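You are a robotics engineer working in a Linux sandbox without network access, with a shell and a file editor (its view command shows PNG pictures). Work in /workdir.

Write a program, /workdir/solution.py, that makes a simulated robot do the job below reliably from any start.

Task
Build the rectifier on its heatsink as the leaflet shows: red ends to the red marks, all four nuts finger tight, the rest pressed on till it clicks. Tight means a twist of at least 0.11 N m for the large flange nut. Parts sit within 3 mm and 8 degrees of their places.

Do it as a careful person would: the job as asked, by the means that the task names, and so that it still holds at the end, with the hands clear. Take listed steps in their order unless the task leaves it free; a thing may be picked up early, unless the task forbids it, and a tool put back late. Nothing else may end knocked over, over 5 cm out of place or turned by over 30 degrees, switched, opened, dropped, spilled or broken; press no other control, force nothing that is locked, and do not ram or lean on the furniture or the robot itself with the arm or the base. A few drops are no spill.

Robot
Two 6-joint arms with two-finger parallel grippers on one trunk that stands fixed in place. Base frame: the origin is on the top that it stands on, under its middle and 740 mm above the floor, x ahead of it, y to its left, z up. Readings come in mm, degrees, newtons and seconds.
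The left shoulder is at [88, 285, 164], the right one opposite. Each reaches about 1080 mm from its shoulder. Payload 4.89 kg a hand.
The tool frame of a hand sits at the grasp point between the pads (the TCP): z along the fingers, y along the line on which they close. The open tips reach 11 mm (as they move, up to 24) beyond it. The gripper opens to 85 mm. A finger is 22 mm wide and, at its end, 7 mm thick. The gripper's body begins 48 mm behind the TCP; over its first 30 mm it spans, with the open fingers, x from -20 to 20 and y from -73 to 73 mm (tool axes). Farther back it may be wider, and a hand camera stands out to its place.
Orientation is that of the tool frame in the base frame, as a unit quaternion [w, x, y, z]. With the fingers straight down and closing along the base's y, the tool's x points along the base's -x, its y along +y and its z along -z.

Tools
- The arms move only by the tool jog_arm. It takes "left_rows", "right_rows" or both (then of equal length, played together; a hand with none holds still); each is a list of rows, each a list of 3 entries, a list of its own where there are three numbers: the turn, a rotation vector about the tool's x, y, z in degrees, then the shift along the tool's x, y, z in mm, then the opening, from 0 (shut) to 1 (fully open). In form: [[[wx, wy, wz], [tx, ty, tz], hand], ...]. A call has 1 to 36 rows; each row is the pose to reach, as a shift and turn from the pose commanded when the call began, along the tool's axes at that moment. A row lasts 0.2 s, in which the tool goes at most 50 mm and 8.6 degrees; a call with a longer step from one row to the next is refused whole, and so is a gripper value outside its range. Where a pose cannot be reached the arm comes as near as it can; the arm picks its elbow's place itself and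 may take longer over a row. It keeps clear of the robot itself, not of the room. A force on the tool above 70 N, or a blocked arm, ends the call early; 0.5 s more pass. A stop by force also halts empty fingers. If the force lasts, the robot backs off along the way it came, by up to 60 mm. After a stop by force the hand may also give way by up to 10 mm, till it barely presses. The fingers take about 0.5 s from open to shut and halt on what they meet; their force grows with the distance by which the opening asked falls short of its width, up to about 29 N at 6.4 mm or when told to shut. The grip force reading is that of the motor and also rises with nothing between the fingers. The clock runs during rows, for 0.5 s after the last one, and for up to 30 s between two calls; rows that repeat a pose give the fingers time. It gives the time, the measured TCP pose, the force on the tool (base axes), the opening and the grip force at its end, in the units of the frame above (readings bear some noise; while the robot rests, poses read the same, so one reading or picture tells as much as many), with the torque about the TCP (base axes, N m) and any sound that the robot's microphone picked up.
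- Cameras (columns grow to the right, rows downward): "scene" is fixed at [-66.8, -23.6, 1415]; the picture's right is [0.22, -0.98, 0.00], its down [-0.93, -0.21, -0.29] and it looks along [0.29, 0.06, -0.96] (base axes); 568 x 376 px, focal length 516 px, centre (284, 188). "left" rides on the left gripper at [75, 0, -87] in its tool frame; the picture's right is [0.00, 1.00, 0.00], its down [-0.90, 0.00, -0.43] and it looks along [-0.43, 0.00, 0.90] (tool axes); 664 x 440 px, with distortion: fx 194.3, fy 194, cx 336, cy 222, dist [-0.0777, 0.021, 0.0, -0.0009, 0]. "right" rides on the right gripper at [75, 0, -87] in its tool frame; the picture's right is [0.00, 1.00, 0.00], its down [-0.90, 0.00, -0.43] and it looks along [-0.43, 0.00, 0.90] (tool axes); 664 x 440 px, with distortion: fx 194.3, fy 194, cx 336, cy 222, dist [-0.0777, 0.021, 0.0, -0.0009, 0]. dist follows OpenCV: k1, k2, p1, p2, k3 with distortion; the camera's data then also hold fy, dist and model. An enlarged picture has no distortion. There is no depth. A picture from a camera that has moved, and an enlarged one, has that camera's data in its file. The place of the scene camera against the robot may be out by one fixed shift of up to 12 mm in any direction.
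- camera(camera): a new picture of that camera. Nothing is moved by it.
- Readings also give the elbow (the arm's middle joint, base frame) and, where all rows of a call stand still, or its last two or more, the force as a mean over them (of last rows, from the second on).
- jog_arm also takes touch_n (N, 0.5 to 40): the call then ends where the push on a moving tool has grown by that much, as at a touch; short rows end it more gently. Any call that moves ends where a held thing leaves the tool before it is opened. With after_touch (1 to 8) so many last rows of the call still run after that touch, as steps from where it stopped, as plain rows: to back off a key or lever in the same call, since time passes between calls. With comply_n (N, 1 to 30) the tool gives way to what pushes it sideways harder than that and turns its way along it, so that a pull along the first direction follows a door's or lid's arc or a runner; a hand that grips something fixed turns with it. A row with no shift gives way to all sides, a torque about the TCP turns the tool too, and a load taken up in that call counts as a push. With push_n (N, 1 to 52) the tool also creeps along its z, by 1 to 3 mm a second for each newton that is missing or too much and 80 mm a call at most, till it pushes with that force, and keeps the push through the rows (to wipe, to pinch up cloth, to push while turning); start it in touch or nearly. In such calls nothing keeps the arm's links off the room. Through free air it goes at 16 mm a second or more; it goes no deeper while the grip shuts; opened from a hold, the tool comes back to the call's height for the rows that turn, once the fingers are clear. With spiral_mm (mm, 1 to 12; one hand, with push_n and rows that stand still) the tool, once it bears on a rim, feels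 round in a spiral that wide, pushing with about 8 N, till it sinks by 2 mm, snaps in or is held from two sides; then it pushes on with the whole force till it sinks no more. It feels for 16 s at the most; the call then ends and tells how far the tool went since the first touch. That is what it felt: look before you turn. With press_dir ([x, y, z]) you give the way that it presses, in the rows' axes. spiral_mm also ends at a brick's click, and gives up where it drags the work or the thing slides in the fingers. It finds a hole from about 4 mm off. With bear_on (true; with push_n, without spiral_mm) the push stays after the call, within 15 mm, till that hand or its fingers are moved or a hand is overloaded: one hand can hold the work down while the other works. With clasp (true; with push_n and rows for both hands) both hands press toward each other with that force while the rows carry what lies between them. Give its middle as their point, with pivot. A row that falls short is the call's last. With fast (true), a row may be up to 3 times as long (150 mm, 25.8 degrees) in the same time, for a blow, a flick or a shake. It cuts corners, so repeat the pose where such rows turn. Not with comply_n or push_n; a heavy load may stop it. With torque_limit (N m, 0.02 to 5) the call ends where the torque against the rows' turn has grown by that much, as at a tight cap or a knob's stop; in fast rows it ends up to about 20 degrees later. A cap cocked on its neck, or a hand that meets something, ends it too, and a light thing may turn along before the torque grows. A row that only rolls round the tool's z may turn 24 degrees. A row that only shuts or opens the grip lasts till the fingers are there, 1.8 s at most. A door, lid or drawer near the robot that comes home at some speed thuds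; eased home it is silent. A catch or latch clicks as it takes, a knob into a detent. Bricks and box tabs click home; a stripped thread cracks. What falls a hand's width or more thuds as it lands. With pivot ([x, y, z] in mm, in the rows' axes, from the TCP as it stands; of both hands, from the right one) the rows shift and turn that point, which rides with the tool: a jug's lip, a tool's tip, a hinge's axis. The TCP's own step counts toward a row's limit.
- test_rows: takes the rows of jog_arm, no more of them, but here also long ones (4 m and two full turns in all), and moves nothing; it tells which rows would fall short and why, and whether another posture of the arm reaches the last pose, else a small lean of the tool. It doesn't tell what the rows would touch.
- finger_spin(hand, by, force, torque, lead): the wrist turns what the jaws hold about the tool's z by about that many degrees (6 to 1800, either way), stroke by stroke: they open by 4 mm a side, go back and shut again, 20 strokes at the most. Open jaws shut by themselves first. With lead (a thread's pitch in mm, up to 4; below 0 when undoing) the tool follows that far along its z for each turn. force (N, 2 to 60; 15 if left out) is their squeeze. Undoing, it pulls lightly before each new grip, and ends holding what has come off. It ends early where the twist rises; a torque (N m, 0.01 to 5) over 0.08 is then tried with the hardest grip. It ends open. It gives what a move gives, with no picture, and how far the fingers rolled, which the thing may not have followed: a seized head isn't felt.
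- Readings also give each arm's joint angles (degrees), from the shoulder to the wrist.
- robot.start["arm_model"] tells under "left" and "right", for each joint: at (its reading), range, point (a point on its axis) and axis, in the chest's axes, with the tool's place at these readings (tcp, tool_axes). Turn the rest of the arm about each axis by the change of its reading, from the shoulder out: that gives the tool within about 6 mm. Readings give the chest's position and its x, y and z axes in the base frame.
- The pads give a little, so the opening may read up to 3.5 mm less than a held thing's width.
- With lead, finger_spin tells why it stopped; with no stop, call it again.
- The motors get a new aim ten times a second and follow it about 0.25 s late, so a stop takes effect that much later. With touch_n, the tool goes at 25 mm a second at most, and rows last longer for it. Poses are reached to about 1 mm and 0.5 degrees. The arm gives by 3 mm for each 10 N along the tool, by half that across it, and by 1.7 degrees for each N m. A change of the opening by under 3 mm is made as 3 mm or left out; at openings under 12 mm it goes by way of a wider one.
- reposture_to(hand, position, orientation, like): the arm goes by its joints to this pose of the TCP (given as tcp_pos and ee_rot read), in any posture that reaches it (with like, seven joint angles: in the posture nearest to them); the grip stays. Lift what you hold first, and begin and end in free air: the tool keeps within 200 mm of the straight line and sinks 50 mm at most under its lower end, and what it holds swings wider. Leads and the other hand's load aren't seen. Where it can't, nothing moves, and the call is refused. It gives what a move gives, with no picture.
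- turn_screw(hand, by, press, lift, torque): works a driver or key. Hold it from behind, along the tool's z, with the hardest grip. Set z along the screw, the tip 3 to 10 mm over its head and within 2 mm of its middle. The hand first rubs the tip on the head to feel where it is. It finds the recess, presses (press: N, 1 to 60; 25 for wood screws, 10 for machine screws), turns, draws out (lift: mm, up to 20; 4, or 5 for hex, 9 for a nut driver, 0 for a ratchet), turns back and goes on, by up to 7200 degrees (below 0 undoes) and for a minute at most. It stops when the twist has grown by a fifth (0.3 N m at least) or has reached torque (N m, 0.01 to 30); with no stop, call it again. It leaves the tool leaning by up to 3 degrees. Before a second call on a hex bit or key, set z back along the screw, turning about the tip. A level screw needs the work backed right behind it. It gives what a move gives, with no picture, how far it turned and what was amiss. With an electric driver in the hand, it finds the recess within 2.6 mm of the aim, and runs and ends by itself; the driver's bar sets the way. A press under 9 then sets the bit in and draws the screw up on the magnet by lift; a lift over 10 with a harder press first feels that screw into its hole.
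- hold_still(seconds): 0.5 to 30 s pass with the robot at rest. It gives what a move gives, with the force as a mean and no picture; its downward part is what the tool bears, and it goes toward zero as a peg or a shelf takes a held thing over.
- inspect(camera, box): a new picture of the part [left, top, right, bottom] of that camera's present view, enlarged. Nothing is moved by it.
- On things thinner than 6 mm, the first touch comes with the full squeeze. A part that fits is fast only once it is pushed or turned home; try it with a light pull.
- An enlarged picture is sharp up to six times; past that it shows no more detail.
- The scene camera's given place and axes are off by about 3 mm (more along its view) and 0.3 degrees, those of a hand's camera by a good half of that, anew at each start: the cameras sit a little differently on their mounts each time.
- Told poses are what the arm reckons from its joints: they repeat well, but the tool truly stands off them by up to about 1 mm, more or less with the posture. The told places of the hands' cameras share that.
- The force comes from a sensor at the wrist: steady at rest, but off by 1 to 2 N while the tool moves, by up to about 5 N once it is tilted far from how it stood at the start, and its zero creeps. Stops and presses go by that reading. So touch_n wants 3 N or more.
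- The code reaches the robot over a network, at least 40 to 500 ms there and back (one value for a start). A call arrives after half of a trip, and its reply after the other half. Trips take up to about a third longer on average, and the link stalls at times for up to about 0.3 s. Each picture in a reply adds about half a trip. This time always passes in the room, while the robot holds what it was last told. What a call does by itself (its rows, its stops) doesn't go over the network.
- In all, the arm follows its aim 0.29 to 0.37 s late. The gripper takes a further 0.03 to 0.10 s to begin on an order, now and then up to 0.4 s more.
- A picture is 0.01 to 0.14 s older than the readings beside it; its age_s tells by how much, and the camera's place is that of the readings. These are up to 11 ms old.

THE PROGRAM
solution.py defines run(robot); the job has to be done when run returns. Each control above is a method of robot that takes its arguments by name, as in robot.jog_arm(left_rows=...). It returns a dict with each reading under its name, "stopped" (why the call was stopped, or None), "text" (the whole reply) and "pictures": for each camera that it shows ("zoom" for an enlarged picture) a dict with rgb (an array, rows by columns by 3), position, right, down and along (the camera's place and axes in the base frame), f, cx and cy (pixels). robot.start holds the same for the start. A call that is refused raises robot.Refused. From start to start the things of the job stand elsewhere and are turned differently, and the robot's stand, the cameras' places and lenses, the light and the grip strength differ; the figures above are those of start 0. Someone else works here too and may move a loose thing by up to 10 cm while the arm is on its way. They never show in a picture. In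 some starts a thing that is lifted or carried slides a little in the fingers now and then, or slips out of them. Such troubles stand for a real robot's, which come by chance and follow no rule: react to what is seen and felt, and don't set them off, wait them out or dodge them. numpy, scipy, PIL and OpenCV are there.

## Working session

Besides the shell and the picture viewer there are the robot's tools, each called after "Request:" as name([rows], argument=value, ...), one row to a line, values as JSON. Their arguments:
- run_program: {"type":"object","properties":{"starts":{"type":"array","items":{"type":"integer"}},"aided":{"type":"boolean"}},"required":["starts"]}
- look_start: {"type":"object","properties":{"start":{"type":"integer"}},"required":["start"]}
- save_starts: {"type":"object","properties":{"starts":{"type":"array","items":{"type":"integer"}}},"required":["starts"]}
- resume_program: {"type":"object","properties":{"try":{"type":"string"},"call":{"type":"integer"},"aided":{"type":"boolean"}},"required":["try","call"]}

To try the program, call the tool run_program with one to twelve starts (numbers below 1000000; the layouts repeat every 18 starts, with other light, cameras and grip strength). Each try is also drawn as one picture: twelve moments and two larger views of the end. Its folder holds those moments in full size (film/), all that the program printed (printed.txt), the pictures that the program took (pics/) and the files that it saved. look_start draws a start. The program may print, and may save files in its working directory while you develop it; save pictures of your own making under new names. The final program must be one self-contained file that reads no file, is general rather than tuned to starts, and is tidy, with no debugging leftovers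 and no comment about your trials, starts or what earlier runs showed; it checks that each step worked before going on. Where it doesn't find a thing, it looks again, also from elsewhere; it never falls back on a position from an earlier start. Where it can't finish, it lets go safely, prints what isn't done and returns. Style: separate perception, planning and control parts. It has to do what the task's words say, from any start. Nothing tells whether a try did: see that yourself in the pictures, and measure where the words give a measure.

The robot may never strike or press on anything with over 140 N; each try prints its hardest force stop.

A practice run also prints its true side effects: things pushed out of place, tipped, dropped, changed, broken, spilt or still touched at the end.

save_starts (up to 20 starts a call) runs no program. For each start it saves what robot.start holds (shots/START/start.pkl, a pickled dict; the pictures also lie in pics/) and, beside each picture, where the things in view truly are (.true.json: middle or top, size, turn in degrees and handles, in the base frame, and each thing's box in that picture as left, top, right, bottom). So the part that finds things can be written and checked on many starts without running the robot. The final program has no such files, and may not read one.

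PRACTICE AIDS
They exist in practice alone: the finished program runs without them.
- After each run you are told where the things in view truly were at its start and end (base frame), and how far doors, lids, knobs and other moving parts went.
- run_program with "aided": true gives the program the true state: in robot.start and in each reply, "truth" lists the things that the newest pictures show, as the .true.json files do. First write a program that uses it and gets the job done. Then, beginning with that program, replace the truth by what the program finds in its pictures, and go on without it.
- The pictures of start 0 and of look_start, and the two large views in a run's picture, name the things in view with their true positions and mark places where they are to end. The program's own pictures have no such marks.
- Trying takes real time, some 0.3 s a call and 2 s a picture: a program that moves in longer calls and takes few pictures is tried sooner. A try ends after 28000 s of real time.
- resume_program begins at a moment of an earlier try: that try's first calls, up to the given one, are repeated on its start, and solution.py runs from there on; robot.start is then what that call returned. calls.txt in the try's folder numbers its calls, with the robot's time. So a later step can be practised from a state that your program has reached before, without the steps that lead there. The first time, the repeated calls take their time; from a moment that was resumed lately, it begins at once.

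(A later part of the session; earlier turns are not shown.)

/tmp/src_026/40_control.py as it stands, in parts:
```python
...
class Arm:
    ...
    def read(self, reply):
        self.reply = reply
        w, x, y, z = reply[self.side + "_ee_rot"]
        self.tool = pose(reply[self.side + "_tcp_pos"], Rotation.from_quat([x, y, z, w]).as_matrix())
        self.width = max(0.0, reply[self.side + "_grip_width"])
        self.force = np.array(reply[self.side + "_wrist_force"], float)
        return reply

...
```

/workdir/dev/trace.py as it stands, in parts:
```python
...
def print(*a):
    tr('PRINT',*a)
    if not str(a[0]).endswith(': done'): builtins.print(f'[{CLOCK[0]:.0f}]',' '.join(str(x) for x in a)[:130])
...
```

```bash
cd /workdir; ls -la --time-style=full-iso runs/ | tail -12; ls -la --time-style=full-iso runs/028_start86 2>/dev/null | head; ls -la --time-style=full-iso runs/028_start82 | head -20; cat dev/trace.py; grep -n "while " src/*.py; grep -n "itertools.count" src/*.py
```

```text
drwxr-xr-x  4 agent agent 4096 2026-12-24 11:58:33.757402512 +0000 026_start73
drwxr-xr-x  4 agent agent 4096 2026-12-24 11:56:46.229407341 +0000 026_start75
drwxr-xr-x  4 agent agent 4096 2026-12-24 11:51:05.873422626 +0000 026_start85
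drwxr-xr-x  4 agent agent 4096 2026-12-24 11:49:05.333428039 +0000 026_start86
drwxr-xr-x  4 agent agent 4096 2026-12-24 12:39:34.325292011 +0000 027_start73
drwxr-xr-x  4 agent agent 4096 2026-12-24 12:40:34.353289315 +0000 027_start74
drwxr-xr-x  4 agent agent 4096 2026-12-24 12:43:48.569280593 +0000 027_start82
drwxr-xr-x  4 agent agent 4096 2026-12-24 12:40:37.389289178 +0000 027_start86
drwxr-xr-x  4 agent agent 4096 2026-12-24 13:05:33.885221972 +0000 028_start73
drwxr-xr-x  4 agent agent 4096 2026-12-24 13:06:27.593219561 +0000 028_start74
drwxr-xr-x  4 agent agent 4096 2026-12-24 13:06:51.537218485 +0000 028_start82
drwxr-xr-x  4 agent agent 4096 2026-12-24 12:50:42.085262022 +0000 028_start86
total 3848
drwxr-xr-x  4 agent agent    4096 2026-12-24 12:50:42.085262022 +0000 .
drwxr-xr-x 70 agent agent    4096 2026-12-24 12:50:41.373262054 +0000 ..
drwxr-xr-x  2 agent agent   28672 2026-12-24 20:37:21.624004594 +0000 .link
drwxr-xr-x  2 agent agent   20480 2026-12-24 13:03:31.068609600 +0000 pics
-rw-r--r--  1 agent agent       0 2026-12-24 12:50:41.612437256 +0000 printed.txt
-rw-r--r--  1 agent agent  141516 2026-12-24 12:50:41.240685318 +0000 solution.py
-rw-r--r--  1 agent agent 3727090 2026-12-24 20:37:21.264004610 +0000 trace.txt
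total 23216
drwxr-xr-x  4 agent agent     4096 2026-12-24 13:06:51.537218485 +0000 .
drwxr-xr-x 70 agent agent     4096 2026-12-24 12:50:41.373262054 +0000 ..
-rw-r--r--  1 agent agent    11621 1970-01-01 00:00:00.000000000 +0000 calls.txt
drwxr-xr-x  2 agent agent     4096 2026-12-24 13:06:51.485218488 +0000 film
-rw-r--r--  1 agent agent  1553706 1970-01-01 00:00:00.000000000 +0000 film.png
-rw-r--r--  1 agent agent 21474435 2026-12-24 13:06:31.561219382 +0000 log.pkl
drwxr-xr-x  2 agent agent    20480 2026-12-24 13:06:20.886658474 +0000 pics
-rw-r--r--  1 agent agent        0 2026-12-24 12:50:40.501102673 +0000 printed.txt
-rw-r--r--  1 agent agent   141516 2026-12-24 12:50:40.147619303 +0000 solution.py
-rw-r--r--  1 agent agent   509492 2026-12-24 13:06:31.562429105 +0000 states.pkl
-rw-r--r--  1 agent agent    32711 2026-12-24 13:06:28.474753014 +0000 trace.txt
# ---- development tracing
import pickle, time, traceback, builtins
np.set_printoptions(precision=2,suppress=True,linewidth=200)
LOG=[]; TRUTH=[None]; TRACE=open('trace.txt','w'); CLOCK=[0.0]
def tr(*a):
    TRACE.write(f'[{CLOCK[0]:6.1f}] '+' '.join(str(x) for x in a)+'\n'); TRACE.flush()
def print(*a):
    tr('PRINT',*a)
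    if not str(a[0]).endswith(': done'): builtins.print(f'[{CLOCK[0]:.0f}]',' '.join(str(x) for x in a)[:130])
def f2(a): return np.round(np.asarray(a,float),2).tolist()
def vid(view): return getattr(view,'number',None)
_view=Arm._view
def _v(self,picture):
    v=_view(self,picture); v.number=len(LOG)
    LOG.append(dict(tag='',arm=self.side,clock=CLOCK[0],view=dict(jpg=cv2.imencode('.jpg',v.rgb[...,::-1],[1,96,cv2.IMWRITE_JPEG_SAMPLING_FACTOR,cv2.IMWRITE_JPEG_SAMPLING_FACTOR_444])[1],told=v.told,focal=v.focal,centre=v.centre,distortion=v.distortion,tool=v.tool,opening=v.opening,mount=v.mount),calls=[],truth=TRUTH[0]))
    return v
Arm._view=_v
_call=Arm.call; NCALL=[0]
def _c(self,name,**a):
    r=_call(self,name,**a); NCALL[0]+=1
    if 'clock' in r: CLOCK[0]=r['clock']
    TRUTH[0]=r.get('truth')
    if name not in ('camera','inspect'):
        extra=[l[:160] for l in r['text'].split('\n') if l.strip() and not l.startswith(('clock','left_','right_','chest')) and 'joints allow' not in l and 'head pan' not in l and not (r['stopped'] and r['stopped'] in l)]
        opts={k:v for k,v in a.items() if 'rows' not in k and k!='hand'}
        if opts or extra or r['stopped'] or VERBOSE:
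            s=self.side; tr(f'  #{NCALL[0]}',name,s[0],len(a.get(s+'_rows',[])),opts,r[s+'_tcp_pos'],'F',r[s+'_wrist_force'],'w',r[s+'_grip_width'],(r['stopped'] or '')[:90],*extra)
    return r
Arm.call=_c; VERBOSE=False
def kname(x): return x.name if isinstance(x,Kind) else ('T',x.kind.name,x.pose.copy(),x.quality) if isinstance(x,Thing) else x
def note(view,name,**d):
    e=LOG[view.number]; e['tag']+=name+' '; e['calls'].append((name,d))
def diff(a,b,shape,axes=np.eye(3)): return f2(axes.T@(apply(a,shape.middle)-apply(b,shape.middle))),f2(axes.T@turn_vector(a[:3,:3]@b[:3,:3].T))
def wrapf(name,after):
    f=globals()[name]
    def g(*a,**k):
        r=f(*a,**k); after(r,*a,**k); return r
    globals()[name]=g
wrapf('fit_mount',lambda r,vs:([note(v,'pads') for v in vs],tr(' mount',vid(vs[0]),f2(r.pose[:3,3]),f2(turn_vector(r.pose)),round(r.share,2))))
wrapf('examine',lambda r,v,t,ks,tu,sp,fx:(note(v,'examine',kind=t.kind.name,start=t.pose.copy(),pose=r.pose if r else None,spheres=sp.astype('f4')),tr(' examine',vid(v),t.kind.name,f2(t.middle),r and (round(r.quality,2),diff(r.pose,t.pose,t.kind.shape),'up',f2(r.pose[2,:3])))))
wrapf('find_stray',lambda r,ss:([note(s.view,'stray',kind=s.kind.name,H=s.bench.heatsink,done=s.bench.done,pose=r and r.pose,spheres=s.spheres.astype('f4'),spot=s.spot,reach=s.reach) for s in ss],tr(' SEARCH',[vid(s.view) for s in ss],ss[0].kind.name,f2(ss[0].spot),r and (f2(r.middle),'up',f2(r.pose[2,:3])))))
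_si=Search.__init__
def _s(self,view,spheres,bench,kind,spot,reach): _si(self,view,spheres,bench,kind,spot,reach); self.spheres,self.spot,self.reach=spheres,spot,reach
Search.__init__=_s
wrapf('fit_lying',lambda r,v,t,w:(note(v,'lying',kind=t.kind.name,start=t.pose.copy(),pose=r.pose),tr(' lying',vid(v),round(r.share,2),diff(r.pose,t.pose,t.kind.shape))))
wrapf('fit_held',lambda r,v,k,h:(note(v,'held',kind=k.name,start=v.tool@h,pose=r.pose),tr(' held',vid(v),round(r.share,2),diff(r.pose,v.tool@h,k.shape,v.tool[:3,:3]))))
wrapf('fit_work',lambda r,v,d,H,c,dist:(note(v,'work',done=d,start=H,pose=r.pose),tr(' work',vid(v),round(r.share,2),r.count,diff(r.pose,H,HEATSINK),f2(r.pose[:3,3]))))
wrapf('fit_placed',lambda r,v,k,p,o:(note(v,'placed',kind=k.name,start=p,pose=r.pose),tr(' placed',vid(v),round(r.share,2),diff(r.pose,p,k.shape))))
def wrapm(cls,name,before=None,after=None):
    f=getattr(cls,name)
    def g(self,*a,**k):
        if before: before(self,*a,**k)
        r=f(self,*a,**k)
        if after: after(self,r,*a,**k)
        return r
    setattr(cls,name,g)
def things(b): return ' '.join(f"{t.kind.name.split()[0 if 'sleeved' in t.kind.name else -1][:4]}{t.quality:.2f}@{t.middle[0]:.0f},{t.middle[1]:.0f}"+(f't{angle_between(t.pose[:3,2],Z):.0f}' if t.pose[2,2]<.99 else '') for t in b.loose)
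def _plan(self,r,low,high,tiles):
    first=len(LOG)-1-len(tiles); LOG[first]['tag']+='plan '; LOG[first]['calls'].append(('plan',dict(low=low,high=high,n=1+len(tiles),spheres=self.crew.spheres().astype('f4'),H=self.bench and self.bench.heatsink,done=self.bench and self.bench.done)))
    tr('plan view',first,self.arm.side,f2(self.arm.tool[:3,3]),round(heading(-self.arm.tool[:3,0])),low.round(),high.round(),len(tiles))
wrapm(Job,'plan_view',after=_plan)
wrapm(Job,'take_in',after=lambda s,r,*a:tr(' known',things(s.bench),'leaflet',s.bench.leaflet is not None and f2(s.bench.leaflet[:2,3]),'unseen',round(((s.bench.looks<=0)*s.bench.odds).sum()/s.bench.odds.sum(),2)))
wrapm(Job,'choose',after=lambda s,r,t,st:tr('move',st.name,r[0].kind.name,f2(r[0].middle),r[1].side,'park',r[1].parking,'grip',r[0].kind.grips.index(r[1].hold.grip),'open',r[1].opening,'cost',round(r[1].cost,1),'lean',round(angle_between((r[0].pose@r[1].hold.tool)[:3,2],-Z)),'final' if r[1].final else f2(r[1].goal[:3,3])))
STATES={}
def _state(s,step):
    b=s.bench; STATES[NCALL[0]]=dict(H=b.heatsink,leaflet=b.leaflet,done=b.done,looks=b.looks.copy(),loose=[(t.kind.name,t.pose,t.quality,t.stray) for t in b.loose],lost={k.name:v for k,v in b.lost.items()},mounts={k:(a.mount,a.calibrated) for k,a in s.crew.arms.items()},side=s.arm.side,parking=s.crew.parking)
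    tr(f'== attempt {step.name} after call {NCALL[0]}')
wrapm(Job,'attempt',before=_state)
RESUME=None; HOOK=None
def run(robot):
    try:
        if RESUME:
            if 'left' not in robot.start.get('pictures',{}) or 'right' not in robot.start['pictures']:
                robot.start['pictures']={c:robot.camera(camera=c)['pictures'][c] for c in ('left','right')}; NCALL[0]+=2
            st=pickle.loads(RESUME); NCALL[0]+=st['call']; job=Job(robot); b=job.bench=Bench(st['H']); K={k.name:k for k in KINDS}
            b.leaflet=st['leaflet']; b.leaflet_finder.best=lambda:st['leaflet']; b.done=st['done']; b.looks[:]=st['looks']; b.loose=[Thing(K[k],*r) for k,*r in st['loose']]; b.lost={K[k]:v for k,v in st.get('lost',{}).items()}
            for k,(m,c) in st['mounts'].items(): job.crew.arms[k].mount,job.crew.arms[k].mount_share=m,0.9*c
            job.crew.arm=job.crew.arms[st['side']]; job.crew.parking=st['parking']; job.planner()
            job.find_heatsink=job.survey=lambda:True
        else: job=Job(robot)
        if HOOK: HOOK(job)
        else: job.run()
    except Exception:
        tr(traceback.format_exc()); builtins.print(traceback.format_exc()[-700:])
    finally:
        pickle.dump(LOG,open('log.pkl','wb')); pickle.dump(STATES,open('states.pkl','wb'))
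src/26_find.py:288:        """The pose of the middle of that edge, or None while too little of it was seen."""
src/34_moves.py:56:    while tilt < 70 and abs(settled(kind, turn(axis * (tilt + 5)) @ lie)[2] - lie[2]) < 0.3:
src/34_moves.py:62:    """One arm takes a thing in a hold and brings it to a goal, while the other is parked."""
src/40_control.py:88:        while poses:
src/40_control.py:90:            while count < min(36, len(poses)) and gap(self.aim, poses[count])[1] < 150:
src/42_crew.py:2:    """Both arms: one is out at a time, while the other is parked."""
src/50_job.py:390:        while not stop and rolled < 360 * (travel + 5) / PITCH:
src/50_job.py:24:        self.lookouts, self.bearings = [], itertools.count(0, 75)
```

```bash
cd /workdir; cut -c1-220 runs/028_start86/trace.txt | head -n 400 | tail -n 5; wc runs/028_start86/trace.txt; awk '{print $1,$2}' runs/028_start86/trace.txt | uniq -c | tail -3;  grep -n -m1 "PRINT.*" runs/028_start86/trace.txt; tail -n 5 runs/028_start86/trace.txt | cut -c1-250; python3 - <<'E'
L=open('/workdir/runs/028_start86/trace.txt').read().split('\n')
last=L[-2][:8]
i=next(i for i,l in enumerate(L) if l.startswith(last))
print(i,len(L))
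for l in L[i-25:i+10]: print(l[:260])
E
```

```text
[ 587.9] PRINT the left arm has no free way
[ 587.9] == attempt nut 1 after call 460
[ 587.9] PRINT the left arm has no free way
[ 587.9] == attempt nut 1 after call 460
[ 587.9] PRINT the left arm has no free way
  87359  831619 3727090 runs/028_start86/trace.txt
      1 [ 582.2]
      1 [ 584.6]
  87118 [ 587.9]
16:[  40.9] PRINT the part has left the fingers
[ 587.9] == attempt nut 1 after call 460
[ 587.9] PRINT the left arm has no free way
[ 587.9] == attempt nut 1 after call 460
[ 587.9] PRINT the left arm has no free way
[ 587.9] == attempt nut 1 after call 460
241 87360
[ 525.1]  lying 198 0.71 ([0.1, -0.12, -0.01], [-0.02, 0.02, -0.22])
[ 527.9]   #414 jog_arm l 4 {'touch_n': 7.0} [248.0, -268.7, 30.0] F [0.6, -0.2, 0.2] w 34.3 
[ 529.3]   CLOSED 199 w 16.1 [0.5, 0.1, 0.0]
[ 530.9]  held 200 0.7 ([0.31, 0.13, 0.11], [0.13, 0.03, 0.19])
[ 538.6]   #421 jog_arm l 8 {'touch_n': 4.0} [310.0, 89.7, 29.4] F [0.7, 0.6, -0.2] w 16.1 stopped in row 8 (left hand): the force on the tool changed by as much as was asked; the c
[ 541.1] == attempt nut 1 after call 423
[ 541.1] move nut 1 large flange nut [314.52, 85.74, 7.6] left park 0 grip 9 open 34 cost 10.6 lean 8 [434.47, 9.55, 5.52]
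[ 543.1]  examine 201 large flange nut [314.52, 85.74, 7.6] (0.87, ([-1.07, 0.19, 0.61], [-0.03, 0.01, -0.9]), 'up', [0.99, 0.0, -0.14])
[ 543.1] move nut 1 large flange nut [313.45, 85.93, 8.21] left park 0 grip 9 open 34 cost 10.6 lean 8 [434.47, 9.55, 5.52]
[ 545.1]  lying 202 0.7 ([0.11, -0.48, -0.01], [-0.02, -0.0, -0.23])
[ 547.9]   #429 jog_arm l 4 {'touch_n': 7.0} [314.8, 83.8, 28.9] F [0.7, 0.2, 0.0] w 34.3 
[ 549.1]   CLOSED 203 w 16.1 [0.8, 0.2, 0.6]
[ 550.7]  held 204 0.73 ([0.45, 0.11, 0.01], [0.14, -0.22, -0.08])
[ 558.5]   #436 jog_arm l 9 {'touch_n': 4.0} [434.3, 20.5, 24.9] F [1.0, -0.9, 5.0] w 16.1 stopped in row 9 (left hand): the force on the tool changed by as much as was asked; the c
[ 561.1] == attempt nut 1 after call 438
[ 565.3] plan view 205 left [385.8, 165.1, 390.4] 0 [ 114. -374.] [575. 186.] 6
[ 565.3]  known swit0.78@343,-275 modu0.96@151,-204 blac0.85@453,277 red0.89@235,242 rest0.91@409,163 boot0.95@336,-313 nut0.92@244,-232 modu0.91@195,74 capa0.83@406,-227 sens0.84@181,-23 nut0.91@234,-299 nut0.88@256,-358 nut0.86@433,11 leaflet [502.42, -84.38
[ 565.3] move nut 1 large flange nut [243.69, -231.75, 5.5] left park 0 grip 0 open 31 cost 0.1 lean 0 final
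[ 573.4]  examine 212 large flange nut [243.69, -231.75, 5.5] (0.93, ([-0.42, -0.52, -0.02], [-0.05, 0.02, -50.99]), 'up', [-0.0, -0.0, 1.0])
[ 573.4] move nut 1 large flange nut [243.27, -232.27, 5.48] left park 0 grip 2 open 31 cost 0.1 lean 0 final
[ 576.4]  lying 213 0.91 ([0.16, -0.14, -0.08], [-0.01, -0.0, -0.07])
[ 579.2]   #453 jog_arm l 4 {'touch_n': 7.0} [243.4, -232.0, 28.5] F [0.8, 0.1, 0.4] w 31.5 
[ 580.6]   CLOSED 214 w 12.9 [0.2, -0.3, 1.1]
[ 582.2]  held 215 0.95 ([0.07, 0.05, 0.09], [-0.06, 0.03, 0.07])
[ 584.6] DROP nut 1 [352.65, -218.35, 69.22]
[ 587.9] PRINT the part has left the fingers
[ 587.9] == attempt nut 1 after call 460
[ 587.9] PRINT the left arm has no free way
[ 587.9] == attempt nut 1 after call 460
[ 587.9] PRINT the left arm has no free way
[ 587.9] == attempt nut 1 after call 460
[ 587.9] PRINT the left arm has no free way
[ 587.9] == attempt nut 1 after call 460
[ 587.9] PRINT the left arm has no free way
[ 587.9] == attempt nut 1 after call 460
```

```bash
cd /workdir; cat src/40_control.py src/42_crew.py
```

```text
# ======================================================================================
# Control: moving the arms and taking pictures
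# ======================================================================================

POSE_SCATTER = np.diag(np.square([0.4] * 3 + [0.2] * 3))
SHORTFALL = 4.0


class Arm:
    """One arm with its gripper and camera. The rows of a call count from the commanded pose,
    which is not told, so `aim` estimates it from the rows given and the poses measured."""

    def __init__(self, robot, side):
        self.robot, self.side = robot, side
        self.linkage = Linkage(robot.start["arm_model"][side], np.array(robot.start["chest position"]))
        self.read(robot.start)
        self.hand = min(1.0, self.width / FULL_OPENING)
        self.forget_aim()
        self.lens = View(robot.start["pictures"][side])
        self.lens_on_tool = inverse(self.tool) @ self.lens.told
        self.mount, self.mount_share, self.calibrations = np.eye(4), 0.0, 0
        self.hold = None

    def read(self, reply):
        self.reply = reply
        w, x, y, z = reply[self.side + "_ee_rot"]
        self.tool = pose(reply[self.side + "_tcp_pos"], Rotation.from_quat([x, y, z, w]).as_matrix())
        self.width = max(0.0, reply[self.side + "_grip_width"])
        self.force = np.array(reply[self.side + "_wrist_force"], float)
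        return reply

    def call(self, name, **arguments):
        try:
            return getattr(self.robot, name)(**arguments)
        except self.robot.Refused as refusal:
            self.forget_aim()
            raise Setback(f"{name} was refused: {refusal}") from refusal

    @property
    def holding(self):
        """Whether the shut fingers stand as far apart as the part that they should hold is wide."""
        width = self.hold.grip.width if self.hold else math.inf
        return self.hand == 0 and max(width - 4.5, 0.4 * width) < self.width < width + 3.5

    @property
    def load(self):
        """The pose of the part in the hand."""
        return self.tool @ inverse(self.hold.tool)

    @property
    def calibrated(self):
        return self.mount_share > 0.8 or self.calibrations > 3

    @property
    def posture(self):
        return self.linkage.posture(self.tool)

    def forget_aim(self):
        self.aim, self.doubt = self.tool.copy(), POSE_SCATTER.copy()

    def _learn_aim(self, target):
        carry = np.eye(6)
        carry[:3, 3:] = np.radians(np.cross(np.eye(3), target[:3, 3] - self.aim[:3, 3]).T)
        doubt = carry @ self.doubt @ carry.T + 0.01 * POSE_SCATTER
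        miss = np.r_[self.tool[:3, 3] - target[:3, 3], turn_vector(self.tool[:3, :3] @ target[:3, :3].T)]
        if np.linalg.norm(self.force) > 4.0:
            self.aim, self.doubt = target, doubt
        elif miss @ np.linalg.solve(doubt + POSE_SCATTER, miss) > 40:
            self.forget_aim()
        else:
            gain = doubt @ np.linalg.inv(doubt + POSE_SCATTER)
            self.aim, self.doubt = nudged(target, gain @ miss, target[:3, 3]), doubt - gain @ doubt

    def jog(self, poses, **options):
        """One call through the poses. Tells whether it ran to its end."""
        steps = [inverse(self.aim) @ target for target in poses]
        rows = [[turn_vector(step).tolist(), step[:3, 3].tolist(), self.hand] for step in steps]
        reply = self.read(self.call("jog_arm", **{self.side + "_rows": rows}, **options))
        if reply["stopped"] or "push_n" in options or "comply_n" in options:
            self.forget_aim()
        else:
            self._learn_aim(poses[-1])
        return not reply["stopped"]

    def follow(self, poses, **options):
        """Goes through the poses in as many calls as it takes. Tells whether all ran."""
        poses = list(poses)
        while poses:
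            count = 1
            while count < min(36, len(poses)) and gap(self.aim, poses[count])[1] < 150:
                count += 1
            if not self.jog(poses[:count], **options):
                return False
            if count < len(poses) and gap(self.tool, poses[count])[0] > 48:
                return False
            poses = poses[count:]
        return True

    def slide(self, target, step=30.0, **options):
        """Goes straight to a pose."""
        distance, angle = gap(self.aim, target)
        count = max(1, math.ceil(max(distance / step, angle / 7.5)))
        swing = turn_vector(self.aim[:3, :3].T @ target[:3, :3])
        return self.follow([pose(self.aim[:3, 3] + share * (target[:3, 3] - self.aim[:3, 3]),
                                 self.aim[:3, :3] @ turn(share * swing))
                            for share in np.arange(1, count + 1) / count], **options)

    def move(self, target, step=30.0):
        """Goes straight to a pose through what should be free air."""
        ran = self.slide(target, step)
        if ran and max(gap(self.tool, target)) > SHORTFALL:
            self.forget_aim()
            ran = self.slide(target, step)
        self._check(ran, target)

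    def travel(self, poses):
        self._check(self.follow(poses), poses[-1])

    def _check(self, ran, target):
        if self.hold and not self.holding:
            raise Setback("the part has left the fingers")
        if not ran:
            raise Setback(f"the {self.side} arm was stopped: {self.reply['stopped']}", 2)
        if max(gap(self.tool, target)) > SHORTFALL:
            raise Setback(f"the {self.side} arm fell short of its pose", 2)

    def feel(self, target, force=4.0, step=3.0):
        """Goes gently toward a pose. Tells whether it touched something on the way."""
        touched = not self.slide(target, step, touch_n=force)
        self._check(True, self.tool if touched else target)
        return touched

    def press(self, force, rows=4, **options):
        """Pushes along the fingers where the tool stands. Tells whether something clicked."""
        self.jog([self.aim] * rows, push_n=force, **options)
        return bool(re.search(r"heard:.*(snap|click)", self.reply["text"]))

    def twist(self, angle, pivot, force):
        """Turns the tool clockwise about the vertical through a point, and pushes meanwhile."""
        self.jog([nudged(self.aim, np.r_[0, 0, 0, -Z * part], pivot) for part in np.arange(7.5, angle + 1, 7.5)],
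                 push_n=force)

    def spin(self, angle, torque):
        """Turns a nut with the fingers. Gives how far they rolled, and why they stopped early."""
        reply = self.read(self.call("finger_spin", hand=self.side, by=angle, force=15, torque=torque,
                                    lead=PITCH))
        self.forget_aim()
        self.hand = min(1.0, self.width / FULL_OPENING)
        rolled = re.search(r"fingers rolled: (-?[\d.]+)", reply["text"])
        return abs(float(rolled.group(1))) if rolled else 0.0, reply["stopped"]

    def set_opening(self, width):
        """The opening for the rows to come."""
        self.hand = float(np.clip(width / FULL_OPENING, 0, 1))

    def open_to(self, width):
        self.set_opening(width)
        self.jog([self.aim])

    def calibrate(self):
        """Finds how the camera sits on the hand, from the pads at several openings."""
        hand, views = self.hand, []
        for width in (44, 32, 20):
            self.open_to(width)
            self.read(self.call("hold_still", seconds=0.5))
            views.append(self.look_at(apply(self.tool, pads_shape(self.width).hull)))
        fit = fit_mount(views)
        if fit.share > max(self.mount_share, 0.5):
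            self.mount, self.mount_share = fit.pose, fit.share
        self.calibrations += 1
        self.open_to(hand * FULL_OPENING)

    def predicted_view(self, tool):
        """The hand's whole picture as it would be with the tool at a pose."""
        view = copy.copy(self.lens)
        view.told, view.mount = tool @ self.lens_on_tool, self.mount
        return view

    def _view(self, picture):
        view = View(picture, self.mount, opening=self.width)
        view.tool = view.told @ inverse(self.lens_on_tool)
        return view

    def look(self, box=None):
        """A picture of the whole view, or an enlarged one of a box in it."""
        if box is None:
            return self._view(self.call("camera", camera=self.side)["pictures"][self.side])
        return self._view(self.call("inspect", camera=self.side, box=box)["pictures"]["zoom"])

    def look_at(self, points, margin=8.0):
        """An enlarged picture that just takes in the points, with a margin in mm."""
        whole = self.predicted_view(self.tool)
        pixels, size = whole.project(points), np.array([whole.width, whole.height], float)
        low, high = np.clip(pixels.min(0), 0, size), np.clip(pixels.max(0), 0, size)
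        extent = high - low + 2 * margin * whole.scale(np.mean(points, 0))
        half = size / 2 * np.clip((extent / size).max(), 1 / 6, 1)
        middle = np.clip((low + high) / 2, half, size - half)
        return self.look([int(round(v)) for v in (*(middle - half), *(middle + half))])


class Crew:
    """Both arms: one is out at a time, while the other is parked."""

    def __init__(self, robot):
        self.arms = {side: Arm(robot, side) for side in ("left", "right")}
        self.linkages = {side: arm.linkage for side, arm in self.arms.items()}
        self.lenses = {side: arm.predicted_view for side, arm in self.arms.items()}
        self.arm, self.parking, self.room = self.arms["right"], 0, unknown_room()

    def space(self, arm=None):
        arm = arm or self.arm
        other = self.arms[other_side(arm.side)]
        return Space(arm.linkage, self.room, np.vstack(other.linkage.spheres(other.posture)),
                     arm.hold.load if arm.hold else None)

    def spheres(self):
        """The robot as it stands, but for the hand that is out."""
        return np.vstack([MAST, self.space().other, *self.arm.linkage.spheres(self.arm.posture)[:3]])

    def _reach(self, arm, posture):
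        """Takes an arm to a posture. Tells whether there was a way."""
        if posture is not None and np.abs(arm.posture - posture).max() < 2:
            return True
        path = None if posture is None else self.space(arm).path(arm.linkage.posture(arm.aim), posture)
        if path is not None:
            arm.travel([arm.linkage.tool(step) for step in path])
        return path is not None

    def go(self, tool):
        """Takes the arm that is out to a pose in free air."""
        if not self._reach(self.arm, self.arm.linkage.posture(tool)):
            raise Setback(f"the {self.arm.side} arm has no free way", 2)
        if not self.arm.calibrated and not self.arm.hold:
            self.arm.calibrate()

    def go_before(self, tool):
        """Brings the empty hand to where it goes in along its fingers."""
        self.go(self.space().hover(tool, -tool[:3, 2], 60))

    def go_over(self, tool):
        """Brings the loaded hand to where it goes straight down."""
        self.go(self.space().hover(tool, Z, 40))

    def back_out(self, least=0):
        """Takes the hand out of the work: straight up with a load, else back along its fingers."""
        arm = self.arm
        goal = self.space().hover(arm.aim, Z if arm.hold else -arm.aim[:3, 2], least)
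        if gap(goal, arm.aim)[0] > 1:
            arm.move(goal)

    def use(self, side, parking=0):
        """Parks the other arm, so that this one can go out."""
        arm, other = self.arms[side], self.arms[other_side(side)]
        if not (self._reach(other, PARKING[parking])
                or self._reach(arm, PARKING[0]) and self._reach(other, PARKING[parking])):
            raise Setback(f"the {other.side} arm has no way to park", 1)
        self.arm, self.parking = arm, parking

    def raise_hands(self):
        for arm in self.arms.values():
            if arm.tool[2, 3] < LOOKOUT_HEIGHT:
                arm.slide(shifted(arm.aim, Z * (LOOKOUT_HEIGHT - arm.tool[2, 3])), 40)

    def park(self):
        self._reach(self.arm, PARKING[0])
```

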